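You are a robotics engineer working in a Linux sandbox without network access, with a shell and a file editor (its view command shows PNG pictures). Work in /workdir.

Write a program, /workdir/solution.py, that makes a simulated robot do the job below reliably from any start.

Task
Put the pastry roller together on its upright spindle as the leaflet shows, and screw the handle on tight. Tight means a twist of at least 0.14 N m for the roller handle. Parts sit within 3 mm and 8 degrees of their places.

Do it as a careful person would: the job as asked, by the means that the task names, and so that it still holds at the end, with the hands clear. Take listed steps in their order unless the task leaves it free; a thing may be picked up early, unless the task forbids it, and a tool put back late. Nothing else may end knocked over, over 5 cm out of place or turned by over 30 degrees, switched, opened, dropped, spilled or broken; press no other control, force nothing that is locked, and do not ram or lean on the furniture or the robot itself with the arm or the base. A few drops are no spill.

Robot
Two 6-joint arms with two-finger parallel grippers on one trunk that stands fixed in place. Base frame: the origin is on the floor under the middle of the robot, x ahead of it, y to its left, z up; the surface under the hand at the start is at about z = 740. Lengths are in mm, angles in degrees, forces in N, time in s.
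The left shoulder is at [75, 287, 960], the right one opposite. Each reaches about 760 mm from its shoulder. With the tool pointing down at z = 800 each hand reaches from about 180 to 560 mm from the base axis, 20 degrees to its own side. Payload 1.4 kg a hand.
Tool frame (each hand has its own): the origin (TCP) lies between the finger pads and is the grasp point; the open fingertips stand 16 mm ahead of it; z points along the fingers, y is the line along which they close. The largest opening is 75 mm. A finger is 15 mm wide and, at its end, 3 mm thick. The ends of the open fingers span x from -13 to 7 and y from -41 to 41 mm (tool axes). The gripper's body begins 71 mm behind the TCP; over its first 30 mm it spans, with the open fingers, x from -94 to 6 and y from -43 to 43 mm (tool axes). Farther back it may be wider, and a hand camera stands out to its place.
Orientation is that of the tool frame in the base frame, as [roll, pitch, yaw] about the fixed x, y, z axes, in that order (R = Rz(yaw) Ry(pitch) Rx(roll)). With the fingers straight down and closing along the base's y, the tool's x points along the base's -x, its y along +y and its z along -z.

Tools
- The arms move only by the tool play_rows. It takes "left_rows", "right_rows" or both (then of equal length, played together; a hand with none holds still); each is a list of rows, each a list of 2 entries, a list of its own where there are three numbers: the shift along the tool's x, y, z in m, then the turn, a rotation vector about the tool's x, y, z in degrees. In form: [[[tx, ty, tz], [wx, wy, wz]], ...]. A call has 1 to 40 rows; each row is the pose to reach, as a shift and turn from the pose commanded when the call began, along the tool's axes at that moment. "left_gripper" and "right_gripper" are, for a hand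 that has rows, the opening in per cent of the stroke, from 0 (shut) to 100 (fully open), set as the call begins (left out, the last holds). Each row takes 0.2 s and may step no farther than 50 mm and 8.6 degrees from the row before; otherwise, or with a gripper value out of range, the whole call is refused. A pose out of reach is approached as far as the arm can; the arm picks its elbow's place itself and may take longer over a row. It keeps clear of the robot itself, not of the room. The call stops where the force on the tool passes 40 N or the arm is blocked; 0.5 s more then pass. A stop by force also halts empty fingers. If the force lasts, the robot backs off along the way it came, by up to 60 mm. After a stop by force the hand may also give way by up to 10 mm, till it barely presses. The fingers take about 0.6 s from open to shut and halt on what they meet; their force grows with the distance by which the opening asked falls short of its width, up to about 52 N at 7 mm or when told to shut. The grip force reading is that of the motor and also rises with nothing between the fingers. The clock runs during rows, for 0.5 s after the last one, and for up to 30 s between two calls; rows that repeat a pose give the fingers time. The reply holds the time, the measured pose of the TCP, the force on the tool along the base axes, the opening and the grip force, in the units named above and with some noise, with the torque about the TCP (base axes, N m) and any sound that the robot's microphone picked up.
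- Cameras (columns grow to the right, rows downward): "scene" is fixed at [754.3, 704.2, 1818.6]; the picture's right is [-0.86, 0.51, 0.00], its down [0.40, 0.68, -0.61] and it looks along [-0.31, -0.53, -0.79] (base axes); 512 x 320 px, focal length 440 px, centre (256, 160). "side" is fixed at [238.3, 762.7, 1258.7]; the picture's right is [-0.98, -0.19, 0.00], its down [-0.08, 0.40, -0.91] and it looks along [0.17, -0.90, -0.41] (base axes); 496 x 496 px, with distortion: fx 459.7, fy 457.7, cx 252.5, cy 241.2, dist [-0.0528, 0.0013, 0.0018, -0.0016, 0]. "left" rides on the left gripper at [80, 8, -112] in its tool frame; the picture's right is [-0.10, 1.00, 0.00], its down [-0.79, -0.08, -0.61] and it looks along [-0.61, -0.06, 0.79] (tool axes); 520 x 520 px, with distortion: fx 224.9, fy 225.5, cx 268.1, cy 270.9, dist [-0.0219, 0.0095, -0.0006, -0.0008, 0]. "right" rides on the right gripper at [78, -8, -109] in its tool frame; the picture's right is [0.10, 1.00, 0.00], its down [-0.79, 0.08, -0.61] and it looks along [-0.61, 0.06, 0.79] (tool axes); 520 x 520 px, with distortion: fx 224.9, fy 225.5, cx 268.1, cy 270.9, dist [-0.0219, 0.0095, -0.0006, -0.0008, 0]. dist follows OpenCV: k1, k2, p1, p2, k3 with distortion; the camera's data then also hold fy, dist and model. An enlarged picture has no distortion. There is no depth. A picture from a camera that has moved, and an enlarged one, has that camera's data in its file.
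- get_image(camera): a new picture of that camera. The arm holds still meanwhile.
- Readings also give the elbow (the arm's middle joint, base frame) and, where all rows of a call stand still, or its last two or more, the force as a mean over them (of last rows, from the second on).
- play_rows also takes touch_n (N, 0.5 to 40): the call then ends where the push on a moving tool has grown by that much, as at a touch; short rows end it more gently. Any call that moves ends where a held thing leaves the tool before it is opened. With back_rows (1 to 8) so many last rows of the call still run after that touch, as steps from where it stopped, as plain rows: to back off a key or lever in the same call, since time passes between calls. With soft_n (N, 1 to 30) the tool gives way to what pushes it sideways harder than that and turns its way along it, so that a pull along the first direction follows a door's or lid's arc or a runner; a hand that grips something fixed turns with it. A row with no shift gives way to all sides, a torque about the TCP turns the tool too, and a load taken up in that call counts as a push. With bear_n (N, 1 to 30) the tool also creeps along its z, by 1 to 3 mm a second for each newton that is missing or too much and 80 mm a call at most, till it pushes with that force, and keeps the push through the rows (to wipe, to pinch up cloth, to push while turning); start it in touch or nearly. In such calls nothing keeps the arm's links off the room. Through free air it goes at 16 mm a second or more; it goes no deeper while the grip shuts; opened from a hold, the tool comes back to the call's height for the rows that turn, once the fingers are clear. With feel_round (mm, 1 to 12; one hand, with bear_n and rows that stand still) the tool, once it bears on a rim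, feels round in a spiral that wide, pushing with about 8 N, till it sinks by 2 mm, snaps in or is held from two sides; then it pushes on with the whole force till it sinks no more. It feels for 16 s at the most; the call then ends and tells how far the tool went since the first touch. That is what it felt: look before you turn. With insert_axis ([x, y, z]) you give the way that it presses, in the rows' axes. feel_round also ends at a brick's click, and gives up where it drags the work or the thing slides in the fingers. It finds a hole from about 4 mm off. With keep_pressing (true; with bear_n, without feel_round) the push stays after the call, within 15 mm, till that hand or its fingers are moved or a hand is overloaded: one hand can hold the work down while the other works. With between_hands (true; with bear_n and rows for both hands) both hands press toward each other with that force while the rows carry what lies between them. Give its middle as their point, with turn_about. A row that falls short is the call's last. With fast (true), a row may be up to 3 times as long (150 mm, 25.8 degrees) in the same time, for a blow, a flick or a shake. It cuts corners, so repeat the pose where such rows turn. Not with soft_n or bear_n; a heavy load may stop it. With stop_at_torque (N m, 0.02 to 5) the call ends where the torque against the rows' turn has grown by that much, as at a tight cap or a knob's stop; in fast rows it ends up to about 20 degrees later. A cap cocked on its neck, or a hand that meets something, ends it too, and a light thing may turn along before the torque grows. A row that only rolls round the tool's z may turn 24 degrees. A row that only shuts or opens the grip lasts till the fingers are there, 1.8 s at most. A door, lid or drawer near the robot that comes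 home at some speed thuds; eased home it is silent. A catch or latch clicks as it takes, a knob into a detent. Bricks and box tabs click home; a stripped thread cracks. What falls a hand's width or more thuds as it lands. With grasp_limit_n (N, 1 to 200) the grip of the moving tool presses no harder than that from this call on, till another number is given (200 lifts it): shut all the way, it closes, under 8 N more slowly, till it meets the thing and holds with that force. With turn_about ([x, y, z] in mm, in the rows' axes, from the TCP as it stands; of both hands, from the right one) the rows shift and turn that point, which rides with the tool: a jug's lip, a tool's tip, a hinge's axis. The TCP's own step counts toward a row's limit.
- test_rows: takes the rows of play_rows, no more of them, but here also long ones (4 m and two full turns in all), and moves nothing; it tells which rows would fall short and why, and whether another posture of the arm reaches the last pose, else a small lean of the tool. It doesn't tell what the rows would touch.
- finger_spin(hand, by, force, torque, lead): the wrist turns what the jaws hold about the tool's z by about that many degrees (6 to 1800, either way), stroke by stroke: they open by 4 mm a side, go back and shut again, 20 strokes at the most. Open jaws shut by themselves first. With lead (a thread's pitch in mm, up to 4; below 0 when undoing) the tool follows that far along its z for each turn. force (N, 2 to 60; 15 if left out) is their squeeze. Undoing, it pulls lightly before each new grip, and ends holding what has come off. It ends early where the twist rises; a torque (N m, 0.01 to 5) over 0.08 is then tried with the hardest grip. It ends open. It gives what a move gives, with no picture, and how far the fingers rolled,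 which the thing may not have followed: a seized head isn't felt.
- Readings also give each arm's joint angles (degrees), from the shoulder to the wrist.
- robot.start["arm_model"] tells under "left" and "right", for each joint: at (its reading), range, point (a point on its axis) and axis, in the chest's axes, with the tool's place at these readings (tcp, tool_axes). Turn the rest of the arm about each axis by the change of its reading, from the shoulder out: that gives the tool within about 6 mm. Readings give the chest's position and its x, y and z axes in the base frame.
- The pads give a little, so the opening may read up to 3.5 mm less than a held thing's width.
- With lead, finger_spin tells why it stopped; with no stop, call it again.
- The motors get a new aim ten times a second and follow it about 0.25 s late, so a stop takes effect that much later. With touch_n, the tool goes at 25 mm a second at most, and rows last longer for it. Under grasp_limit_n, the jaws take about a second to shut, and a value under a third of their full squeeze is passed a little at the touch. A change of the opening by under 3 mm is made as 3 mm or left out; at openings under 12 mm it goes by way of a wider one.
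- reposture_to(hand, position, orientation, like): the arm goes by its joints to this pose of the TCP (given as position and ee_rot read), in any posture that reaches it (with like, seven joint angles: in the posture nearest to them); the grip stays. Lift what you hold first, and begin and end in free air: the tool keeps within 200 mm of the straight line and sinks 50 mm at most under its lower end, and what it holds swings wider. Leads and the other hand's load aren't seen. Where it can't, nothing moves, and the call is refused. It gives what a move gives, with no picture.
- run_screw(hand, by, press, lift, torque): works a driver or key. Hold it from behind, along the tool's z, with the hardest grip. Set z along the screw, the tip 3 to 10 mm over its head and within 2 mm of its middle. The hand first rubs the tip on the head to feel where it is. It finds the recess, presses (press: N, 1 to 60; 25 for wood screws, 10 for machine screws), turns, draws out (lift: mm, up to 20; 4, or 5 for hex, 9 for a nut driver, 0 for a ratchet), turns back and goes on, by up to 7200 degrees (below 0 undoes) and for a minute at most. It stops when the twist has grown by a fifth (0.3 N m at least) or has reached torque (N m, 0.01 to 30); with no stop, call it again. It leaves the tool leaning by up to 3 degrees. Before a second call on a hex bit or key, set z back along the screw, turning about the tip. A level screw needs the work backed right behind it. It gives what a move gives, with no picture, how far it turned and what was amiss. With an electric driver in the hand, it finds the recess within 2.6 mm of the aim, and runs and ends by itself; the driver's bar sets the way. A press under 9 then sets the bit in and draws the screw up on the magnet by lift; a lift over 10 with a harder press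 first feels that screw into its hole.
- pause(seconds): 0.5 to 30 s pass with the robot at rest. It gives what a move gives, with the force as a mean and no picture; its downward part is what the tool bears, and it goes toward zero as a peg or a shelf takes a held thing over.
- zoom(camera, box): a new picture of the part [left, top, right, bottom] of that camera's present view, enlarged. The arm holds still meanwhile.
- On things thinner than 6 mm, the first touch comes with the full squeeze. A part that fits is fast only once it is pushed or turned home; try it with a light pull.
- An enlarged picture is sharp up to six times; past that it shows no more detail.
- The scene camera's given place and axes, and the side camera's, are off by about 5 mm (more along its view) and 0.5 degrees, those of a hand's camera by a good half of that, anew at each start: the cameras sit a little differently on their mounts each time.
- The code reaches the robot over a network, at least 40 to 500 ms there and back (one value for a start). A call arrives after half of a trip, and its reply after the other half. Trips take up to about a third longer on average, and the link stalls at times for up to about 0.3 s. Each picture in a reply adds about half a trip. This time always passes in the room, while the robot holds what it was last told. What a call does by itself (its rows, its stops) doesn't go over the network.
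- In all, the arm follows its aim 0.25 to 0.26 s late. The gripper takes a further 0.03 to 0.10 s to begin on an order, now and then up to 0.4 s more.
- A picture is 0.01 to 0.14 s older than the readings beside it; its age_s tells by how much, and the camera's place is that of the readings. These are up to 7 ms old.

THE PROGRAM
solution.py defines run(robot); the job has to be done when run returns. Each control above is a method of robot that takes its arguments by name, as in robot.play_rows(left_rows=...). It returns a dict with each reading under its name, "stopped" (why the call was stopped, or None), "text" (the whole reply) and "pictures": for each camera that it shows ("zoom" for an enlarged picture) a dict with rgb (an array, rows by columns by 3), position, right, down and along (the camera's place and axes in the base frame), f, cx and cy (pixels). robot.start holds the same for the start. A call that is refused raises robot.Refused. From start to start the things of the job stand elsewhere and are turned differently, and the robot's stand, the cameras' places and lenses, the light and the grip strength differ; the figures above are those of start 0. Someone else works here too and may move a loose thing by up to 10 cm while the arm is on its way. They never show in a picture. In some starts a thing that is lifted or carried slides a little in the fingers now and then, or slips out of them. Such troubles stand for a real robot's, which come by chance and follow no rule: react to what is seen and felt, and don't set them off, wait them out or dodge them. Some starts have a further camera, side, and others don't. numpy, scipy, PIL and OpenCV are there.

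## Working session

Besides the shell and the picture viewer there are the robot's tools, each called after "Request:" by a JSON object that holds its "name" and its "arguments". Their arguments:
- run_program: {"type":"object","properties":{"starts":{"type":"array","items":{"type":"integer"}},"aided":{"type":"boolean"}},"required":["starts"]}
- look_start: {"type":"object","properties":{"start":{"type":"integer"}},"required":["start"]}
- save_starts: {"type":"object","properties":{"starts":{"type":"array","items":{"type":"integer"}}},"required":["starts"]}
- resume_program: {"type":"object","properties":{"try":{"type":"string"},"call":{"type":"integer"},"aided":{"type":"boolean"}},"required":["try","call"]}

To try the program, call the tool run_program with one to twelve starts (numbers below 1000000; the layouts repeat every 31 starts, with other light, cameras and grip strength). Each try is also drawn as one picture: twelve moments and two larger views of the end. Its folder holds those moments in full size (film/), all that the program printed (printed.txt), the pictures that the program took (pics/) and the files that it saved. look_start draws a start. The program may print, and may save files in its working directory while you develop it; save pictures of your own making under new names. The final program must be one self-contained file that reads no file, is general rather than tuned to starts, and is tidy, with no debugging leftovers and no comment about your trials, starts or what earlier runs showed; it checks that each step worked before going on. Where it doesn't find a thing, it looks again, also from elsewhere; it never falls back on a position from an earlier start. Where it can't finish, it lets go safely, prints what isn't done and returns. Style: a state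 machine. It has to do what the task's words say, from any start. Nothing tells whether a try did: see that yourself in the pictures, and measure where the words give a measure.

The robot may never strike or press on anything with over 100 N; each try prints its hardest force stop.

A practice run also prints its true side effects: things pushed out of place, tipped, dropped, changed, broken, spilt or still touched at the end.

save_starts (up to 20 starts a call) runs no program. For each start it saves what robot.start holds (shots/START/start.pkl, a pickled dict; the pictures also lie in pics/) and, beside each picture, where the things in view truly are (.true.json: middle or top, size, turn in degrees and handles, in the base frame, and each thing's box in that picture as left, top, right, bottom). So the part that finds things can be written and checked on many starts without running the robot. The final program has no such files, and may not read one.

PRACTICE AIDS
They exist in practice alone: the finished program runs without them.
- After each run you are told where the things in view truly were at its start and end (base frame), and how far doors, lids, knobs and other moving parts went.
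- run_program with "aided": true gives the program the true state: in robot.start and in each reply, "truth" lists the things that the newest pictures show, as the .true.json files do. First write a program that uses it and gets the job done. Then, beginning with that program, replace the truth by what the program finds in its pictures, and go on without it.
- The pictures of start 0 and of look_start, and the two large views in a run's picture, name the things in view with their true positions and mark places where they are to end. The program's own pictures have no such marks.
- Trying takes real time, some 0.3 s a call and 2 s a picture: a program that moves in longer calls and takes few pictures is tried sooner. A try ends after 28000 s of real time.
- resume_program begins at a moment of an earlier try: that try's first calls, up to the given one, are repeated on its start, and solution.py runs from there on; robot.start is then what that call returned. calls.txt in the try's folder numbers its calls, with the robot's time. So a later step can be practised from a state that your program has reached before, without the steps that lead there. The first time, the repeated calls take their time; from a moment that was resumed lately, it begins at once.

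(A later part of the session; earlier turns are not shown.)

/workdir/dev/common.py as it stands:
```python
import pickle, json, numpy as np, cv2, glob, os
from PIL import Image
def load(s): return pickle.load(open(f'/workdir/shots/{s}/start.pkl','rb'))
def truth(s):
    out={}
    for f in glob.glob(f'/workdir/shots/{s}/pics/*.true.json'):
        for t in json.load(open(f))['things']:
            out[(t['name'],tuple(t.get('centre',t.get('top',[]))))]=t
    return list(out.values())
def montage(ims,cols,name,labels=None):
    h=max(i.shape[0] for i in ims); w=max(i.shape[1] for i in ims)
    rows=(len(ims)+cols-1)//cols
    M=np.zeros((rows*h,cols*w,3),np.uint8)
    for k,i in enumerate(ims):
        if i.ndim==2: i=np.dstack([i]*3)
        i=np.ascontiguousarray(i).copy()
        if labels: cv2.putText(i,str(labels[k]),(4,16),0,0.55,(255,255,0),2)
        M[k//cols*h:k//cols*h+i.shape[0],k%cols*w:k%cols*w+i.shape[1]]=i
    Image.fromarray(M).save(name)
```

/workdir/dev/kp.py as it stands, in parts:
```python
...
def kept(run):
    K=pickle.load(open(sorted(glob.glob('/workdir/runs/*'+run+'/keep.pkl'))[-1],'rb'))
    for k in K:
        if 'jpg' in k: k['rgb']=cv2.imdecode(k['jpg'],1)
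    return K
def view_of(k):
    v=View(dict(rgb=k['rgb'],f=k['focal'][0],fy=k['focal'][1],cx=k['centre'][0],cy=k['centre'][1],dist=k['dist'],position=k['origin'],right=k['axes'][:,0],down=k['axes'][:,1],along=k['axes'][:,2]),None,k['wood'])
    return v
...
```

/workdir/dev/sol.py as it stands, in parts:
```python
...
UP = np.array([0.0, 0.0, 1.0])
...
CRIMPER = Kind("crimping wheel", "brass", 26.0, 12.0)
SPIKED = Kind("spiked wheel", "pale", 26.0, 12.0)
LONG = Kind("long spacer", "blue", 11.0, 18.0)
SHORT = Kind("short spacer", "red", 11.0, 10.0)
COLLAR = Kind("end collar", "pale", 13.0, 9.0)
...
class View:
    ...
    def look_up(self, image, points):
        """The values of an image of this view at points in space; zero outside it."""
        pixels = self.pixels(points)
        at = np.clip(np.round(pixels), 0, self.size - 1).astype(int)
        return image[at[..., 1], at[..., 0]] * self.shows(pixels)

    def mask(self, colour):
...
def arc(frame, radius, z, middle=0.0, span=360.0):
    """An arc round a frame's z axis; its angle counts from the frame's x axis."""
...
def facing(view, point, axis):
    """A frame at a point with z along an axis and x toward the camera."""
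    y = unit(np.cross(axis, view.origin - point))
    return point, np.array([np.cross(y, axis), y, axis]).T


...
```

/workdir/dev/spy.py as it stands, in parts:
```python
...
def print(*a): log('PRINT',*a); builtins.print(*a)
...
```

```bash
cd /workdir/runs && ls && cat 023*/log.txt | cut -c1-230 | head -150
```

```text
002_start1
004_start0
005_start0
006_start0
007_start0
008_start0
009_start11
009_start5
009_start9
010_start40
010_start5
011_start0
011_start5
012_start0
013_start0
014_start0
015_start0
016_start0
017_start0
018_start0
019_start0
020_start0
020_start2
020_start6
021_start2
022_start2
023_start2
choose call 235 t 0 roller handle
   right [ 286.9 -297.9  754. ] yaw -120 lean -10 roll 0 gap 54.0 syaw 98
approach call 235 t 0
    fit_part #1 moved [-1.9 -0.1 -0.5] axis [-56.3  10.4   1.3] s 0.61
take call 239 t 619
    settle 1 [-1.8  0.2 -1.8]
    nudge 1 1.0
    STOP 242 stopped in row 13 (right hand): the force on the tool changed by as much as was asked; the commanded pose now lies on the row's line, as far along as 
    fit_part #2 moved [-0.3 -0.4  0.2] axis [-56.7   7.9  -0.7] s 0.66
   hold [5.9 0.  6.5] gap 29.0
align call 245 t 633
    settle 4 [-0.8  1.3  2.4]
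    fit_part #3 moved [-0.3 -0.4  0.1] axis [  0.8  -0.4 -57.3] s 0.73
    fit_tip #3 moved [ 5.5 -0.2  1.5] axis [-0.1  2.  57.3] s 0.7
    ERR roller right [-2.6 -1.2  1.5] miss [-3.9 -0.2 21. ] tilt [-0.8  0.4]
    nudge 4 1.3
    settle 1 [ 1.5 -1.4  5. ]
    fit_part #4 moved [ 0.3  0.3 -0.1] axis [ -1.3  -0.7 -57.3] s 0.75
    fit_tip #4 moved [-1.  -0.1  0.2] axis [-0.1  1.7 57.3] s 0.69
    ERR roller right [-1.2 -0.8  0.2] miss [-1.1 -1.4 15.7] tilt [1.3 0.8]
    nudge 1 0.6
engage call 257 t 660
    joint #5 [ 2.   2.3 -0.2] gap 10.0 s 0.58 F [-4.1, 1.9, 1.0] [([407.0, -68.0, 995.0], -81.0, 2), ([406.0, -69.0, 853.0], -88.0, 0)]
    settle 1 [-0.9 -0.1  5.8]
    nudge 0 0.5
    joint #6 [ 1.1  4.3 -0.3] gap 10.0 s 0.67 F [-0.1, -0.4, 2.8] [([408.0, -66.0, 995.0], -82.0, 1), ([407.0, -69.0, 853.0], -88.0, 1)]
    settle 1 [ 1.7  1.2 -0.3]
    nudge 4 1.3
    joint #7 [ 2.7 -1.1 -0.2] gap 10.0 s 0.66 F [1.2, -1.7, 1.6] [([410.0, -72.0, 995.0], -82.0, 1), ([408.0, -69.0, 853.0], -88.0, 1)]
    settle 1 [ 2.4 -0.3  6.4]
    nudge 4 0.9
    joint #8 [ 0.6  2.8 -0.6] gap 7.0 s 0.74 F [1.8, -3.1, 3.8] [([408.0, -68.0, 992.0], -82.0, 1), ([407.0, -69.0, 853.0], -87.0, 1)]
    joint #9 [ 2.6 -0.8  2.2] gap 7.0 s 0.7 F [0.8, -0.4, -7.2] [([408.0, -64.0, 992.0], 148.0, 2), ([407.0, -68.0, 854.0], -88.0, 2)]
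regrip call 282 t 731
    joint #10 [ 1.6 -5.1  0.9] gap 7.0 s 0.69 F [1.7, -3.1, 0.4] [([406.0, -70.0, 992.0], 148.0, 0), ([406.0, -70.0, 853.0], -88.0, 0)]
    joint #11 [ 0.8 -0.4  0.2] gap 7.0 s 0.74 F [-6.8, 2.2, -0.1] [([406.0, -70.0, 992.0], 148.0, 0), ([406.0, -70.0, 853.0], -88.0, 0)]
    nudge 4 0.3
screw call 291 t 754
    gap 28.8 grip 10.6 F [-3.1, -4.7, 1.4] Tz 0.1
    gap 28.8 grip 10.7 F [-2.5, -4.4, -0.5] Tz 0.11
    gap 28.8 grip 11.2 F [-1.4, -4.1, 1.4] Tz 0.08
    gap 28.6 grip 10.2 F [-0.1, -7.0, 0.7] Tz 0.03
regrip call 295 t 765
    joint #12 [ 0.6 -4.1  0.1] gap 6.0 s 0.66 F [-0.8, -4.5, 0.0] [([406.0, -70.0, 991.0], 15.0, 0), ([406.0, -70.0, 853.0], -88.0, 0)]
    joint #13 [ 0.2 -0.5 -0.2] gap 6.0 s 0.72 F [-5.2, 2.1, -0.1] [([406.0, -70.0, 991.0], 16.0, 0), ([406.0, -70.0, 853.0], -88.0, 0)]
    nudge 1 0.3
screw call 301 t 785
    gap 25.9 grip 8.2 F [-3.1, -3.3, 0.0] Tz 0.1
    gap 25.9 grip 7.5 F [-1.3, -3.6, 0.4] Tz 0.11
    gap 25.9 grip 8.5 F [-1.8, -5.3, -0.2] Tz 0.08
    gap 25.9 grip 7.7 F [0.8, -6.8, -1.0] Tz 0.07
regrip call 305 t 795
    joint #14 [ 2.4 -5.5  0.6] gap 6.0 s 0.7 F [0.8, -4.5, 0.0] [([406.0, -70.0, 991.0], -120.0, 0), ([406.0, -70.0, 853.0], -89.0, 0)]
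    joint #15 [ 0.2 -0.2  0.2] gap 6.0 s 0.76 F [-5.2, 2.8, -0.9] [([406.0, -70.0, 991.0], -119.0, 0), ([406.0, -70.0, 853.0], -88.0, 0)]
    nudge 1 0.5
screw call 311 t 815
    gap 25.9 grip 10.0 F [-3.0, -3.6, 0.0] Tz 0.09
    gap 25.9 grip 10.1 F [-1.3, -4.8, -0.6] Tz 0.09
    gap 25.9 grip 9.8 F [-0.8, -5.8, 0.7] Tz 0.13
    gap 25.9 grip 10.4 F [-0.1, -5.2, 0.4] Tz 0.06
regrip call 315 t 825
    joint #16 [ 1.1 -4.6  0.4] gap 5.0 s 0.7 F [-0.9, -6.8, -1.1] [([406.0, -70.0, 990.0], 117.0, 0), ([406.0, -70.0, 853.0], -88.0, 0)]
    joint #17 [-0.1 -1.3 -0.1] gap 5.0 s 0.74 F [-5.4, 2.9, -1.2] [([406.0, -70.0, 990.0], 118.0, 0), ([406.0, -70.0, 853.0], -87.0, 0)]
    nudge 1 0.5
screw call 321 t 845
    gap 25.9 grip 10.9 F [-2.8, -3.6, 0.1] Tz 0.13
    gap 25.9 grip 10.9 F [-1.2, -5.4, -0.9] Tz 0.12
    gap 25.9 grip 10.5 F [-1.3, -4.7, -0.1] Tz 0.1
    gap 25.9 grip 10.9 F [0.8, -5.7, -0.1] Tz 0.05
regrip call 325 t 855
    joint #18 [ 1.6 -5.1  0.3] gap 5.0 s 0.7 F [0.5, -6.5, -1.0] [([406.0, -70.0, 990.0], -2.0, 0), ([406.0, -70.0, 853.0], -89.0, 0)]
    joint #19 [-0.2 -0.6 -0.1] gap 5.0 s 0.76 F [-5.5, 2.5, -1.0] [([406.0, -70.0, 990.0], -1.0, 0), ([406.0, -70.0, 853.0], -88.0, 0)]
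    nudge 0 0.4
screw call 330 t 873
    gap 25.9 grip 9.0 F [-3.5, -2.7, 0.1] Tz 0.12
    gap 25.9 grip 9.9 F [-2.6, -3.6, -0.7] Tz 0.09
    gap 25.9 grip 9.8 F [-1.4, -4.8, 0.3] Tz 0.11
    gap 25.9 grip 9.0 F [-1.1, -6.5, -0.3] Tz 0.06
regrip call 334 t 883
    joint #20 [ 2.6 -6.   0.7] gap 5.0 s 0.7 F [-0.2, -1.5, -0.4] [([406.0, -70.0, 990.0], -122.0, 0), ([406.0, -70.0, 853.0], -89.0, 0)]
    joint #21 [-0.1  0.3 -0.1] gap 5.0 s 0.73 F [-5.7, 2.3, 0.4] [([406.0, -70.0, 990.0], -121.0, 0), ([406.0, -70.0, 853.0], -88.0, 0)]
    nudge 4 1.0
screw call 343 t 906
    gap 25.9 grip 9.8 F [-2.1, -4.2, 0.0] Tz 0.17
    gap 25.9 grip 9.2 F [-1.5, -4.4, 0.3] Tz 0.1
    gap 25.9 grip 9.8 F [-2.0, -4.1, -0.6] Tz 0.1
    gap 25.9 grip 9.5 F [0.4, -6.6, -0.1] Tz 0.04
regrip call 347 t 916
    joint #22 [ 1.7 -5.3  0.2] gap 4.0 s 0.7 F [0.4, -1.9, -0.9] [([406.0, -70.0, 989.0], 118.0, 0), ([406.0, -70.0, 853.0], -89.0, 0)]
    joint #23 [-0.  -0.6 -0.2] gap 4.0 s 0.75 F [-6.3, 3.0, -0.8] [([406.0, -70.0, 989.0], 118.0, 0), ([406.0, -70.0, 853.0], -88.0, 0)]
    nudge 0 0.6
screw call 352 t 935
    gap 25.9 grip 9.3 F [-2.6, -3.7, -1.0] Tz 0.09
    gap 25.9 grip 9.2 F [-1.9, -4.3, -1.3] Tz 0.12
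    gap 25.9 grip 8.9 F [-2.4, -5.0, -0.3] Tz 0.12
    gap 25.9 grip 8.9 F [-0.6, -7.5, 0.8] Tz 0.07
regrip call 356 t 946
    joint #24 [ 1.8 -5.1  0.2] gap 4.0 s 0.72 F [-0.5, -3.5, 0.2] [([407.0, -70.0, 989.0], -2.0, 0), ([406.0, -70.0, 853.0], -89.0, 0)]
    joint #25 [ 0.   0.  -0.2] gap 4.0 s 0.75 F [-4.4, 2.3, 0.4] [([406.0, -70.0, 989.0], -1.0, 0), ([406.0, -70.0, 853.0], -88.0, 0)]
    nudge 2 0.4
screw call 363 t 966
    gap 25.9 grip 7.9 F [-2.5, -3.7, 0.4] Tz 0.12
    gap 25.9 grip 8.5 F [-2.1, -3.3, -0.9] Tz 0.1
    gap 25.9 grip 8.7 F [-1.8, -5.2, -0.3] Tz 0.09
    gap 25.9 grip 8.7 F [0.0, -6.7, 0.9] Tz 0.04
regrip call 367 t 976
    joint #26 [ 1.1 -5.   0.7] gap 3.0 s 0.7 F [-0.2, -6.6, 0.1] [([406.0, -70.0, 988.0], -123.0, 0), ([406.0, -70.0, 853.0], -88.0, 0)]
    joint #27 [ 0.1 -1.2 -0. ] gap 3.0 s 0.74 F [-5.3, 1.9, -0.4] [([406.0, -70.0, 988.0], -122.0, 0), ([406.0, -70.0, 853.0], -88.0, 0)]
    nudge 4 0.6
screw call 376 t 999
    gap 25.9 grip 10.6 F [-1.9, -3.4, 0.6] Tz 0.12
    gap 25.9 grip 10.9 F [-2.8, -4.2, -0.1] Tz 0.13
    gap 25.9 grip 11.1 F [-1.0, -5.5, 0.0] Tz 0.13
    gap 25.9 grip 10.9 F [1.5, -6.2, -1.0] Tz 0.05
regrip call 380 t 1010
    joint #28 [ 1.5 -4.8  0.5] gap 3.0 s 0.73 F [0.0, -6.8, -0.2] [([406.0, -70.0, 988.0], 118.0, 0), ([406.0, -70.0, 853.0], -89.0, 0)]
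    joint #29 [-0.1 -0.3 -0.1] gap 3.0 s 0.75 F [-6.1, 2.7, -0.3] [([406.0, -70.0, 988.0], 119.0, 0), ([406.0, -70.0, 853.0], -88.0, 0)]
    nudge 1 0.2
screw call 386 t 1029
    gap 25.9 grip 10.5 F [-2.2, -3.2, 0.1] Tz 0.11
    gap 25.9 grip 10.2 F [-2.8, -4.7, 0.0] Tz 0.1
    gap 25.9 grip 10.9 F [-0.9, -4.6, -0.3] Tz 0.12
    gap 25.9 grip 10.8 F [1.5, -6.9, 0.1] Tz 0.06
regrip call 390 t 1040
    joint #30 [ 2.6 -5.5  0.6] gap 3.0 s 0.69 F [-0.6, -4.9, -0.6] [([406.0, -70.0, 987.0], -2.0, 0), ([406.0, -70.0, 853.0], -89.0, 0)]
    joint #31 [0.2 0.3 0. ] gap 3.0 s 0.71 F [-6.0, 3.1, -1.2] [([406.0, -70.0, 987.0], -1.0, 0), ([406.0, -70.0, 853.0], -88.0, 0)]
    nudge 4 2.1
screw call 399 t 1063
    gap 25.9 grip 10.6 F [-2.1, -4.0, -0.1] Tz 0.25
    gap 26.2 grip 12.7 F [-1.3, -5.2, 0.4] Tz 0.4
    gap 28.6 grip 11.4 F [-1.2, -5.7, 0.0] Tz 0.3
    gap 28.8 grip 9.2 F [0.2, -5.1, 0.4] Tz 0.06
regrip call 403 t 1073
    joint #32 [ 0.9 -4.6  0.3] gap 2.0 s 0.7 F [-0.2, -7.4, -0.5] [([406.0, -70.0, 987.0], -84.0, 0), ([406.0, -70.0, 853.0], -89.0, 0)]
    joint #33 [-0.1 -0.9  0.1] gap 2.0 s 0.74 F [-5.9, 2.0, -0.2] [([406.0, -70.0, 987.0], -83.0, 0), ([406.0, -70.0, 853.0], -88.0, 0)]
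    nudge 3 0.5
screw call 411 t 1095
    gap 26.4 grip 9.6 F [-2.2, -4.1, 0.4] Tz 0.13
    gap 26.4 grip 10.1 F [-0.2, -5.2, 0.4] Tz 0.38
    gap 28.1 grip 11.6 F [0.4, -5.2, 0.9] Tz 0.28
    gap 27.4 grip 8.6 F [1.5, -6.9, 0.4] Tz 0.03
regrip call 415 t 1105
    joint #34 [ 1.5 -4.9  0.5] gap 2.0 s 0.72 F [-0.8, -5.2, 0.4] [([407.0, -70.0, 987.0], -82.0, 0), ([407.0, -70.0, 853.0], -87.0, 0)]
PRINT Setback: the handle sticks 2.0 mm short of the collar
END 2261 s real 35 pics
```

```bash
cd /workdir/runs && cat 020_start2/log.txt | cut -c1-200 | head -120; nproc; free -g
```

```text
calibrate call 0 t 0
    fingers (array([-2.4, -0. , -1.6]), np.float64(0.8345087602640159))
    fingers (array([-1.6,  0.4,  3.7]), np.float64(0.8240182195328088))
   [(array([-1.5, -0.3,  1.2]), array([ 2. , -6.9,  5. ]), array([-2.5,  0.4, -1.5])), (array([-1.4,  0.6,  0.7]), array([-2. , -2.8,  5.3]), array([-1.2, -0.7,  3.8]))] [408.2 -77.6 744. ] ['cr', 'cr
choose call 31 t 54 crimping wheel
   right [311.6  -2.8 746. ] yaw 50 lean 25 roll 0 gap 75.0 syaw 33
approach call 32 t 58
    fit_ring #14 moved [-1.4  1.7  4.3] axis [-0.  -1.  57.3] s 0.65
take call 36 t 67
    settle 2 [ 0.6  0.3 -0.5]
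    fit_ring #15 moved [ 0.3 -1.6 -1. ] axis [-0.4 -0.2 57.3] s 0.68
lift call 41 t 80
   hold [ 1.5  0.  13.5] gap 49.9
align call 42 t 84
    fit_ring #16 moved [-1.3 -0.1  0.2] axis [ 0.5 -1.  57.3] s 0.67
    fit_tip #16 moved [ 3.6  1.  -3. ] axis [-0.1  0.  57.3] s 0.71
    ERR crimpi right [-2.7  0.1  2.2]
    settle 1 [-0.3  0.8 -4.6]
    fit_ring #17 moved [ 0.9 -0.1 -0.2] axis [ 0.2  0.4 57.3] s 0.67
    fit_tip #17 moved [-0.7  0.   1. ] axis [ 0.   0.1 57.3] s 0.69
    ERR crimpi right [-1.6 -0.7  2.2]
    settle 1 [ 0.5  0.  -3.2]
thread call 47 t 98
release call 49 t 107
inspect call 51 t 112
    fit_ring #18 moved [-3.   0.6  1.9] axis [ 0.4 -0.9 57.3] s 0.57
choose call 52 t 112 long spacer
   right [ 344.9 -394.6  749. ] yaw -18 lean 25 roll 0 gap 46.0 syaw 33
approach call 52 t 112
    fit_ring #20 moved [ 1.3  0.2 -3.1] axis [-0.2  0.9 57.3] s 0.72
take call 56 t 122
    settle 1 [ 1.3  0.1 -0.1]
    fit_ring #21 moved [ 0.1  0.8 -0.4] axis [-0.4  0.6 57.3] s 0.75
lift call 60 t 132
   hold [ 0.5  0.  11.6] gap 19.9
align call 61 t 135
    fit_ring #22 moved [ 0.2  0.4 -0.8] axis [-0.2 -0.8 57.3] s 0.68
    fit_tip #22 moved [0.3 2.2 2.6] axis [-0.1  0.1 57.3] s 0.72
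    ERR long s right [-0.5  0.7  1.1]
    settle 1 [ 0.3 -1.4 -3.5]
    fit_ring #23 moved [-1.5 -0.4  0.8] axis [ 0.3  0.5 57.3] s 0.67
    fit_tip #23 moved [-1.3 -2.3  1. ] axis [-0.  -0.  57.3] s 0.71
    ERR long s right [0.  0.  0.3]
    settle 2 [0.7 0.6 0.4]
thread call 67 t 154
release call 69 t 164
inspect call 71 t 169
    fit_ring #24 moved [-0.6  0.8  1.2] axis [-0.6 -0.3 57.3] s 0.68
choose call 72 t 169 spiked wheel
   right [ 281.4 -105.4  746. ] yaw 41 lean 25 roll 0 gap 75.0 syaw 33
approach call 72 t 169
    fit_ring #26 moved [-1.6 -0.1  2.4] axis [-0.6 -0.  57.3] s 0.74
take call 76 t 176
    settle 1 [-1.3  0.4  0.2]
    fit_ring #27 moved [-0.   1.  -0.8] axis [-0.9 -0.1 57.3] s 0.72
lift call 80 t 186
   hold [ 1.4  0.  14.1] gap 50.9
align call 81 t 189
    fit_ring #28 moved [ 2.1 -0.1 -1.6] axis [-1.   0.1 57.3] s 0.7
    fit_tip #28 moved [ 1.5 -1.  -2.8] axis [-0.   0.2 57.3] s 0.71
    ERR spiked right [ 0.2  0.1 -0.1]
    settle 1 [0.8 0.6 0.2]
    fit_ring #29 moved [-1.   0.1  0.6] axis [ 0.4 -0.1 57.3] s 0.68
    fit_tip #29 moved [-1.1  1.1  1.3] axis [-0.   0.1 57.3] s 0.71
    ERR spiked right [ 0.4 -0.3  0.5]
    settle 2 [-0.6  0.3 -0.6]
thread call 87 t 207
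release call 89 t 217
inspect call 91 t 222
    fit_ring #30 moved [-3.   1.3  1.8] axis [-0.8 -0.2 57.3] s 0.63
choose call 92 t 222 short spacer
   right [ 375.2 -321.3  745. ] yaw -4 lean 25 roll 0 gap 46.0 syaw 33
approach call 92 t 222
    fit_ring #32 moved [ 0.   0.4 -0.4] axis [ 0.   1.  57.3] s 0.67
take call 96 t 231
    settle 1 [ 0.6 -0.3  0.6]
    fit_ring #33 moved [ 0.8  1.4 -1. ] axis [-0.3  0.8 57.3] s 0.65
lift call 100 t 241
   hold [ 1.4  0.  15.3] gap 19.9
align call 101 t 244
    fit_ring #34 moved [ 0.4  0.  -1. ] axis [-0.5 -0.3 57.3] s 0.65
    fit_tip #34 moved [0.3 1.9 1. ] axis [-0.   0.3 57.3] s 0.72
    ERR short  right [ 0.4 -0.2  0. ]
    settle 1 [0.9 0.3 0.9]
    fit_ring #35 moved [ 1.1  0.1 -0.4] axis [-0.7 -0.6 57.3] s 0.65
    fit_tip #35 moved [-0.1 -2.   0.1] axis [ 0.   0.  57.3] s 0.72
    ERR short  right [ 1.8 -0.3 -0.6]
    settle 1 [ 0.4 -0.2 -2.3]
thread call 106 t 259
release call 108 t 269
inspect call 110 t 274
    fit_ring #36 moved [-1.7  0.6  1.8] axis [-0.4 -0.1 57.3] s 0.64
choose call 111 t 274 spiked wheel
   left [375.3 142.3 746. ] yaw -27 lean 30 roll 0 gap 75.0 syaw -47
approach call 112 t 278
    fit_ring #38 moved [1.3 0.3 0.2] axis [-0.2  0.2 57.3] s 0.78
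take call 116 t 285
    settle 1 [-0.5 -1.8  1.2]
    fit_ring #39 moved [ 0.3  1.9 -1.2] axis [-0.4  0.4 57.3] s 0.69
lift call 120 t 295
   hold [ 2.2  0.  14. ] gap 50.9
align call 121 t 298
    fit_ring #40 moved [ 2.4  0.  -0.9] axis [-0.7 -0.2 57.3] s 0.66
    fit_tip #40 moved [1.4 4.2 3.1] axis [ 0.   0.4 57.3] s 0.71
    ERR spiked left [ 1.9  0.3 -0.9]
    settle 1 [ 1.5 -0.6 -8.2]
    fit_ring #41 moved [-3.4  0.1  1.5] axis [ 2.1  0.6 57.3] s 0.62
    fit_tip #41 moved [-0.1  2.2  0.8] axis [ 0.1  0.7 57.3] s 0.6
    ERR spiked left [-2.3  0.2  1.4]
    settle 1 [-0.7 -0.6 -5.1]
thread call 126 t 314
release call 128 t 324
inspect call 130 t 328
    fit_ring #42 moved [ 1.  -0.9 -0.3] axis [-1.6  0.4 57.3] s 0.47
choose call 131 t 328 short spacer
   right [490.8 -74.4 745. ] yaw 43 lean 15 roll 0 gap 46.0 syaw 33
approach call 132 t 334
    fit_ring #44 moved [-2.7  0.5  3.4] axis [-0.5  0.5 57.3] s 0.68
take call 137 t 346
    settle 1 [1.  0.9 2.8]
2
               total        used        free      shared  buff/cache   available
Mem:               3           0           3           0           0           3
Swap:              0           0           0
```

```bash
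cd /workdir/dev && cat t14.py t17.py kp.py t11.py; grep -n -B12 -A12 "STOP.*left the\|PRINT" ../runs/020_start0/log.txt | cut -c1-200 | head -90; for s in 0 2 6; do sed -n 4p ../runs/020_start$s/log.txt | sed 's/.*744/744/'; done
```

```text
from common import *
from sol import *
import types,time
np.set_printoptions(precision=0,suppress=True,linewidth=200)
KN={k.name:k for k in (CRIMPER,SPIKED,LONG,SHORT,COLLAR,HANDLE)}
class R:
    Refused=KeyError
import sys
for s in (map(int,sys.argv[1:]) if len(sys.argv)>1 else range(31)):
    T=truth(s); sp=[t for t in T if 'spindle' in t['name']]
    if not sp:
        P=[t for c in('scene','side') for t in find_things(View(load(s)['pictures'][c])) if t.kind is PLATE]
        if not P: continue
        sp=[dict(centre=P[0].point,yaw=wrap(heading(P[0].axis)+90,180)-90)]
    rob=R(); rob.start=load(s); j=Job(rob); b=j.bench
    b.plate=Thing(PLATE,np.r_[sp[0]['centre'][:2],744.],level_direction(sp[0]['yaw']))
    b.things=[Thing(KN[t['name']],np.array(t['centre'],float),level_direction(t['yaw']+180) if 'handle' in t['name'] else UP) for t in T if t['name'] in KN]
    L=(b.grid-b.plate.point)@turn([0,0,sp[0]['yaw']+90]); b.bare=(L[...,0]>-240)&((L[...,0]<225)|(abs(L[...,1])>260))&(L[...,1]>-520)&~((L[...,1]>325)&(L[...,0]<100)&(L[...,0]>-180))
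    b.chart([]); out=[]; t0=time.time(); rows=0
    for a in j.arms:
        a.q=PARKED.copy(); a.aim_known=True
        def mv(path,a=a,**k):
            global rows,tl; rows+=len(path); a.q=path[-1]
        a.move=mv
    _t=j.travel; tl=[]
    def trv(g):
        t=time.time(); _t(g); tl.append(time.time()-t)
    j.travel=trv
    try:
      for kind in LEAFLET+(HANDLE,):
        th=[t for t in b.things if t.kind is kind]
        if not th: out.append('?'); b.stack.append(kind); continue
        for k in range(4):
            g=plan_grasp(b,j.arms,th)
            if g is None: out.append('NONE'+str(th[0].point)); break
            j.use(g.arm); a=g.arm; a.gap=g.gap; j.travel(g.pose(HOVER)); room=room_for(b,g); j.hold=h=Hold.of(g.thing,g.pose()); b.things.remove(g.thing); a.gap=2*kind.radius
            out.append(f"{a.name[0]}{np.degrees(np.arctan2(-g.axes[2,0],-g.axes[2,2])):.0f}"+('' if room>8 else f'({room:.0f})')+('*' if g.yaw is None else ''))
            if g.yaw is not None:
                j.travel(h.standing(b.on_spindle(TIP+32),g.yaw)); j.hold=None; a.gap=g.gap
                p=h.standing(b.on_spindle(max(b.top+4,TIP-76)),g.yaw); a.q=a.joints_for((p[0]-58*level_direction(g.yaw)+8*UP,p[1])); break
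            p=plan_spot(b,a,h); j.travel((p[0]+HOVER*UP,p[1])); j.hold=None; th=[h.thing(p)]; b.things+=th
        b.stack.append(kind)
    except Setback as e: out.append(str(e))
    print(s,*out,'rows',rows,f'{time.time()-t0:.0f}s route max {max(tl):.1f} med {np.median(tl):.2f}')
from common import *
from sol import *
import sys
from collections import Counter
np.set_printoptions(precision=0,suppress=True,linewidth=200)
KN={k.name:k for k in (CRIMPER,SPIKED,LONG,SHORT,COLLAR,HANDLE)}
class R: Refused=KeyError
def setup(s):
    T=truth(s); sp=[t for t in T if 'spindle' in t['name']]
    rob=R(); rob.start=load(s); j=Job(rob); b=j.bench
    b.plate=Thing(PLATE,np.r_[sp[0]['centre'][:2],744.],level_direction(sp[0]['yaw']))
    b.things=[Thing(KN[t['name']],np.array(t['centre'],float),level_direction(t['yaw']+180) if 'handle' in t['name'] else UP) for t in T if t['name'] in KN]
    L=(b.grid-b.plate.point)@turn([0,0,sp[0]['yaw']+90]); b.bare=(L[...,0]>-240)&((L[...,0]<225)|(abs(L[...,1])>260))&(L[...,1]>-520)&~((L[...,1]>325)&(L[...,0]<100)&(L[...,0]>-180))
    b.chart([]); return j,b
if __name__=='__main__':
  for s,p in [(5,(689,-28)),(9,(690,18)),(21,(671,-48)),(28,(650,-58))]:
    j,b=setup(s); t=min(b.things,key=lambda t:flat_distance(t.point,np.array(p))); print(s,t.kind.name,t.point,'plate',b.plate.point)
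    for a in j.arms:
        res=[]
        for c,g in grasps_of(a,t):
            qs=[a.joints_for(g.pose(h),5,3) for h in(-4,20,HOVER)]
            if any(q is None for q in qs): continue
            r=room_for(b,g)
            if r is None: continue
            B=np.concatenate([arm_balls(a,q,g.gap) for q in qs]); i=np.argmin([b.room(x[None],t) for x in B]) if len(res)<0 else 0
            res.append((r,g,B))
        print(' ',a.name,len(res))
        if res:
            r,g,B=max(res,key=lambda x:x[0]); i=np.argmin([b.room(x[None],t) for x in B]); print('    best',round(r),'yaw',round(heading(np.cross(g.axes[:,1],UP))),'lean',round(np.degrees(np.arctan2(-g.axes[2,0],-g.axes[2,2]))),'ball',B[i],i%(len(B)//3),len(B)//3)
from common import *
import sol
from sol import *
np.set_printoptions(precision=1,suppress=True,linewidth=200)
def kept(run):
    K=pickle.load(open(sorted(glob.glob('/workdir/runs/*'+run+'/keep.pkl'))[-1],'rb'))
    for k in K:
        if 'jpg' in k: k['rgb']=cv2.imdecode(k['jpg'],1)
    return K
def view_of(k):
    v=View(dict(rgb=k['rgb'],f=k['focal'][0],fy=k['focal'][1],cx=k['centre'][0],cy=k['centre'][1],dist=k['dist'],position=k['origin'],right=k['axes'][:,0],down=k['axes'][:,1],along=k['axes'][:,2]),None,k['wood'])
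    return v
if __name__=='__main__':
    import sys
    K=kept(sys.argv[1]); tags=sys.argv[2].split(','); cols=int(sys.argv[3]); sz=int(sys.argv[4])
    S=[(i,k) for i,k in enumerate(K) if k['tag'] in tags]
    if len(sys.argv)>5: S=eval('S['+sys.argv[5]+']')
    montage([cv2.resize(k['rgb'],(sz,sz),interpolation=cv2.INTER_AREA) for i,k in S],cols,'m1.png',[f"{i} {k['tag']}" for i,k in S])
from kp import *
import time,sys
K=kept(sys.argv[1]); KN={k.name:k for k in (CRIMPER,SPIKED,LONG,SHORT,COLLAR)}
def draw(v,shapes,box=None,sz=440):
    im=(255*(v.rgb/255.)**0.6).astype('u1'); P=v.pixels(np.concatenate(shapes)).reshape(-1,2)
    lo,hi=P.min(0),P.max(0); c=(lo+hi)/2; h=(hi-lo).max()/2+12; s=sz/(2*h)
    M=np.array([[s,0,sz/2-s*c[0]],[0,s,sz/2-s*c[1]]]); im=cv2.warpAffine(im,M,(sz,sz),flags=cv2.INTER_CUBIC)
    for p in P: cv2.circle(im,tuple(np.round((M@[*p,1])*16).astype(int)),12,(0,255,0),-1,cv2.LINE_AA,4)
    return im
if __name__=='__main__':
  ims=[];lab=[];mount={}
  for i,k in enumerate(K):
    if k['tag'] not in('fingers','hoverzoom','touch','above'): continue
    v=view_of(k); t0=time.time(); p,R=k['pose']
    if k['tag']=='fingers':
        R=k['read'][1]; p=k['read'][0]
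        d,s=fit_fingers(v,(p,R),75); mount[k['name']]=-d@R; print(i,'mount',-d@R,s); ims.append(draw(v,[finger_shape((p+d,R),75)[:12]])); lab.append(i); continue
    kind=KN[k['kind']]; v.origin=v.origin+R@mount[k['name']]
    if k['tag']=='above':
        if kind is COLLAR: continue
        c,a,s=fit_ring(v,kind,p+R@k['local'],UP,9); tp,ta,ts=fit_tip(v,np.array([433.3,-34,958]),14)
        T=k['truth']; ring=min([np.array(t['centre']) for t in T if t['name']==kind.name],key=lambda x:-x[2]); sp=[np.array(t['centre']) for t in T if 'spindle' in t['name']][0]+[0,0,105]
        f=unit((tp-v.origin)*[1,1,0]); F=np.array([f,np.cross(UP,f),UP])
        print(i,kind.name,'local',(c-p)@R,'axis',F@a*57,round(s,2),'tip',tp,F@ta*57,round(ts,2),'ERR',F@((c-tp)-(ring-sp)),round(time.time()-t0,2))
        if i%2: ims.append(draw(v,[tip_shape(v,tp,ta)])); lab.append(i)
        continue
    g=v.on_level([[260,260]],TABLE+kind.height/2)[0]
    c,a,s=fit_ring(v,kind,g,UP,12); f=unit((c-v.origin)*[1,1,0]); F=np.array([f,np.cross(UP,f),UP])
    print(i,k['tag'],kind.name,c-kind.height/2*UP,'axis',F@a*57,round(s,2),'to fingertip',F@(c-kind.height/2*UP-p-R@FINGERTIP))
    if k['tag']=='touch': ims.append(draw(v,[ring_shape(v,kind,c,a)])); lab.append(i)
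  montage(ims,4,'m1.png',lab)
105-    fit_ring #42 moved [0.8 0.2 0.8] axis [-0.4  0.5 57.3] s 0.79
106-take call 132 t 346
107-    settle 5 [ 2.  -0.4  1.4]
108-    fit_ring #43 moved [-0.2  1.5 -1. ] axis [-0.7  1.1 57.3] s 0.72
109-    settle 1 [ 1.  -0.5  1.1]
110-    fit_ring #44 moved [-0.3  0.2 -0.2] axis [-0.7  1.1 57.3] s 0.71
111-lift call 143 t 378
112-   hold [ 3.   0.  13.5] gap 49.8
113-align call 144 t 381
114-    fit_ring #45 moved [ 0.2  0.1 -0.9] axis [-1.1  0.8 57.3] s 0.65
115-    fit_tip #45 moved [-0.3 -3.3 -0.7] axis [ 0.   0.9 57.3] s 0.63
116-    ERR spiked left [0.3 0.4 0.4]
117:PRINT Setback: the left arm can't reach that way
118-recover call 146 t 386
119-back_off call 146 t 386
120-lay_aside call 147 t 388
121-lift call 151 t 404
122-choose call 152 t 407 spiked wheel
123-   left [419.1 144.3 746. ] yaw -23 lean 25 roll 0 gap 75.0 syaw -42
124-approach call 152 t 407
125-    fit_ring #47 moved [1.3 0.1 0.5] axis [-0.4  0.5 57.3] s 0.77
126-take call 156 t 411
127-    settle 2 [-0.6  0.6  0.5]
128-    fit_ring #48 moved [ 0.  -1.4 -1.7] axis [-0.4  0.9 57.3] s 0.72
129-lift call 161 t 424
130-   hold [ 3.3  0.  12.9] gap 49.8
131-align call 162 t 427
132-    fit_ring #49 moved [ 0.5  0.1 -1.2] axis [-0.5 -0.1 57.3] s 0.66
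133-    fit_tip #49 moved [0.  0.6 0.8] axis [ 0.   1.  57.3] s 0.63
134-    ERR spiked left [-0.6  0.2  0.1]
135:PRINT Setback: the left arm can't reach that way
136-recover call 164 t 435
137-back_off call 164 t 435
138-lay_aside call 165 t 437
139-lift call 169 t 453
140-choose call 170 t 456 spiked wheel
141-   left [424.5 144.4 746. ] yaw -23 lean 25 roll 0 gap 75.0 syaw -42
142-approach call 170 t 456
143-    fit_ring #51 moved [0.7 0.  0.8] axis [-0.2  0.8 57.3] s 0.76
144-take call 174 t 459
145-    settle 1 [ 0.4 -0.5  0.7]
146-    fit_ring #52 moved [-0.2 -0.1 -1. ] axis [-0.4  0.8 57.3] s 0.71
147-lift call 178 t 469
148-   hold [ 3.6  0.  13.2] gap 49.8
149-align call 179 t 473
150-    fit_ring #53 moved [ 0.2 -0.5 -0.3] axis [ 0.1  0.9 57.3] s 0.66
151-    fit_tip #53 moved [ 0.3 -0.7  0.5] axis [ 0.   0.9 57.3] s 0.63
152-    ERR spiked left [-0.7  0.8  0.8]
153:PRINT Setback: the left arm can't reach that way
154-recover call 181 t 480
155-back_off call 181 t 480
156-lay_aside call 182 t 482
157-lift call 186 t 499
158-choose call 187 t 502 spiked wheel
159-   left [422.  142.2 746. ] yaw -24 lean 25 roll 0 gap 75.0 syaw -42
160-approach call 187 t 502
161-    fit_ring #55 moved [0.8 0.2 0.8] axis [-0.2  0.6 57.3] s 0.77
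162-take call 191 t 505
163-    settle 2 [ 1.2 -0.2  0.5]
164-    fit_ring #56 moved [ 0.6 -1.1 -1.1] axis [-0.6  0.9 57.3] s 0.71
165-lift call 196 t 519
166-   hold [ 1.8  0.  14.3] gap 50.1
167-align call 197 t 522
168-    fit_ring #57 moved [-0.1 -0.5  0. ] axis [-0.4  0.2 57.3] s 0.66
169-    fit_tip #57 moved [-0.6  0.6  0.8] axis [ 0.1  0.9 57.3] s 0.63
170-    ERR spiked left [-0.5 -0.  -0.1]
171:PRINT Setback: the left arm can't reach that way
172-recover call 199 t 530
173-back_off call 199 t 530
174-lay_aside call 200 t 532
175-lift call 204 t 547
176-choose call 205 t 550 spiked wheel
177-   left [420.8 142.2 746. ] yaw -24 lean 25 roll 0 gap 75.0 syaw -42
178-approach call 205 t 550
179-    fit_ring #59 moved [0.1 0.3 1.4] axis [-0.4  0.8 57.3] s 0.76
180-take call 209 t 554
181-    settle 1 [ 0.5 -0.1  1. ]
182-    fit_ring #60 moved [-0.5  1.7 -1. ] axis [-0.4  0.9 57.3] s 0.72
183-lift call 213 t 564
184-   hold [ 3.9  0.  12.7] gap 49.8
185-align call 214 t 567
186-    fit_ring #61 moved [ 0.1 -0.2 -0.6] axis [-0.1 -0.8 57.3] s 0.65
187-    fit_tip #61 moved [ 0.2 -0.1 -0.8] axis [ 0.   0.9 57.3] s 0.62
188-    ERR spiked left [-0.7 -0.1  0.4]
189:PRINT Setback: the left arm can't reach that way
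190-recover call 216 t 575
191-back_off call 216 t 575
192-lay_aside call 217 t 577
193-lift call 221 t 593
194-choose call 222 t 596 spiked wheel
744. ] ['cr', 'cr', 'en', 'lo', 'lo', 'ro', 'sh', 'sh', 'sp', 'sp', 'sp']
744. ] ['cr', 'cr', 'cr', 'en', 'lo', 'lo', 'ro', 'sh', 'sh', 'sp', 'sp', 'sp']
    fingers (array([-0.6,  0.7,  3.8]), np.float64(0.7643470280855306))
```

```bash
cd /workdir/dev && cat > t22.py <<'E'
from kp import *
import sys
KN={k.name:k for k in (CRIMPER,SPIKED,LONG,SHORT,COLLAR)}
ims=[];lab=[]
for run in sys.argv[1:]:
    K=kept(run)
    for i,k in enumerate(K):
        if k['tag']!='inspect': continue
        v=view_of(k); kind=KN[k['kind']]; r=k['fits'][-1][2]; p=r[0]
        pts=np.concatenate([arc(facing(v,p,UP),rad,kind.height/2,0,220) for rad in (7.5,8.5,9.5)]).reshape(-1,3)
        print(run,i,kind.name[:6],round(r[2],2),{c:round(v.look_up(v.mask(c),pts).mean(),2) for c in('brass','blue','red','pale')},np.round(np.median([v.look_up(v.tint[...,c],pts) for c in range(3)],axis=1),2).tolist())
        im=cv2.resize(k['rgb'],(200,200),interpolation=cv2.INTER_AREA); ims.append(im); lab.append(f'{run[-1]} {i}')
montage(ims,9,'m1.png',lab)
E
python t22.py 020_start0 020_start2 020_start6; grep -n "left the\|Setback\|STOP" ../runs/020_start0/log.txt | grep -v "as much as was asked\|can't reach" | cut -c1-200
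```

```text
020_start0 19 crimpi 0.54 {'brass': np.float64(1.0), 'blue': np.float64(0.0), 'red': np.float64(0.0), 'pale': np.float64(0.0)} [0.09000000357627869, -1.7400000095367432, -0.6399999856948853]
020_start0 25 long s 0.67 {'brass': np.float64(0.0), 'blue': np.float64(1.0), 'red': np.float64(0.0), 'pale': np.float64(0.0)} [-1.5299999713897705, 1.059999942779541, -1.1299999952316284]
020_start0 32 spiked 0.64 {'brass': np.float64(0.0), 'blue': np.float64(0.0), 'red': np.float64(0.0), 'pale': np.float64(1.0)} [-0.18000000715255737, 0.3100000023841858, 0.30000001192092896]
020_start0 40 short  0.64 {'brass': np.float64(0.0), 'blue': np.float64(0.0), 'red': np.float64(1.0), 'pale': np.float64(0.0)} [1.0800000429153442, -0.33000001311302185, -1.3200000524520874]
020_start0 67 spiked 0.48 {'brass': np.float64(0.0), 'blue': np.float64(0.0), 'red': np.float64(0.0), 'pale': np.float64(1.0)} [-0.1599999964237213, 0.23999999463558197, -0.3199999928474426]
020_start0 74 short  0.7 {'brass': np.float64(0.0), 'blue': np.float64(0.0), 'red': np.float64(1.0), 'pale': np.float64(0.0)} [0.8999999761581421, -0.05999999865889549, -1.0299999713897705]
020_start2 18 crimpi 0.57 {'brass': np.float64(1.0), 'blue': np.float64(0.0), 'red': np.float64(0.0), 'pale': np.float64(0.0)} [0.07999999821186066, -1.6200000047683716, -0.1899999976158142]
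020_start2 24 long s 0.68 {'brass': np.float64(0.0), 'blue': np.float64(1.0), 'red': np.float64(0.0), 'pale': np.float64(0.0)} [-1.1699999570846558, 1.0099999904632568, -0.5600000023841858]
020_start2 30 spiked 0.63 {'brass': np.float64(0.0), 'blue': np.float64(0.0), 'red': np.float64(0.0), 'pale': np.float64(1.0)} [-0.18000000715255737, 0.28999999165534973, 0.2800000011920929]
020_start2 36 short  0.64 {'brass': np.float64(0.0), 'blue': np.float64(0.0), 'red': np.float64(1.0), 'pale': np.float64(0.0)} [1.1200000047683716, -0.41999998688697815, -1.3600000143051147]
020_start2 42 spiked 0.47 {'brass': np.float64(0.0), 'blue': np.float64(0.0), 'red': np.float64(0.0), 'pale': np.float64(1.0)} [-0.14000000059604645, 0.2199999988079071, -0.44999998807907104]
020_start2 48 short  0.59 {'brass': np.float64(0.0), 'blue': np.float64(0.0), 'red': np.float64(1.0), 'pale': np.float64(0.0)} [1.1399999856948853, -0.3799999952316284, -1.690000057220459]
020_start2 54 spiked 0.47 {'brass': np.float64(0.0), 'blue': np.float64(0.0), 'red': np.float64(0.0), 'pale': np.float64(1.0)} [-0.15000000596046448, 0.23999999463558197, -0.30000001192092896]
020_start2 60 long s 0.65 {'brass': np.float64(0.0), 'blue': np.float64(1.0), 'red': np.float64(0.0), 'pale': np.float64(0.0)} [-0.800000011920929, 1.0099999904632568, -1.2599999904632568]
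020_start2 66 crimpi 0.54 {'brass': np.float64(1.0), 'blue': np.float64(0.0), 'red': np.float64(0.0), 'pale': np.float64(0.0)} [0.07999999821186066, -1.3200000524520874, -0.2800000011920929]
020_start2 72 end co 0.64 {'brass': np.float64(0.0), 'blue': np.float64(0.0), 'red': np.float64(0.0), 'pale': np.float64(1.0)} [-0.1599999964237213, 0.28999999165534973, -0.17000000178813934]
020_start6 20 crimpi 0.54 {'brass': np.float64(1.0), 'blue': np.float64(0.0), 'red': np.float64(0.0), 'pale': np.float64(0.0)} [0.07999999821186066, -1.5800000429153442, -0.23999999463558197]
020_start6 26 long s 0.67 {'brass': np.float64(0.0), 'blue': np.float64(1.0), 'red': np.float64(0.0), 'pale': np.float64(0.0)} [-1.25, 1.0399999618530273, -0.6499999761581421]
020_start6 33 spiked 0.61 {'brass': np.float64(0.0), 'blue': np.float64(0.0), 'red': np.float64(0.0), 'pale': np.float64(1.0)} [-0.18000000715255737, 0.28999999165534973, 0.25]
020_start6 40 short  0.62 {'brass': np.float64(0.0), 'blue': np.float64(0.0), 'red': np.float64(1.0), 'pale': np.float64(0.0)} [1.1799999475479126, -0.36000001430511475, -1.3600000143051147]
020_start6 46 spiked 0.57 {'brass': np.float64(0.0), 'blue': np.float64(0.0), 'red': np.float64(0.0), 'pale': np.float64(1.0)} [-0.18000000715255737, 0.28999999165534973, 0.20999999344348907]
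020_start6 52 short  0.58 {'brass': np.float64(0.0), 'blue': np.float64(0.0), 'red': np.float64(1.0), 'pale': np.float64(0.0)} [0.8999999761581421, -0.18000000715255737, -1.4600000381469727]
020_start6 58 spiked 0.52 {'brass': np.float64(0.0), 'blue': np.float64(0.0), 'red': np.float64(0.0), 'pale': np.float64(1.0)} [-0.17000000178813934, 0.28999999165534973, 0.009999999776482582]
020_start6 64 long s 0.66 {'brass': np.float64(0.0), 'blue': np.float64(1.0), 'red': np.float64(0.0), 'pale': np.float64(0.0)} [-0.699999988079071, 0.949999988079071, -0.7200000286102295]
020_start6 70 crimpi 0.55 {'brass': np.float64(1.0), 'blue': np.float64(0.0), 'red': np.float64(0.0), 'pale': np.float64(0.0)} [0.07999999821186066, -1.2200000286102295, -0.25]
257:    STOP 283 stopped in row 1 (right hand): the held thing left the tool; the commanded pose is now the measured one
259:PRINT Setback: the right arm was held up: stopped in row 1 (right hand): the held thing left the tool; the commanded pose is now the measured one
264:PRINT Setback: no spiked wheel was found
269:PRINT Setback: no spiked wheel was found
274:PRINT Setback: no spiked wheel was found
279:PRINT Setback: no spiked wheel was found
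284:PRINT Setback: no spiked wheel was found
289:PRINT Setback: no spiked wheel was found
294:PRINT Setback: no spiked wheel was found
299:PRINT Setback: no spiked wheel was found
304:PRINT Setback: no spiked wheel was found
```

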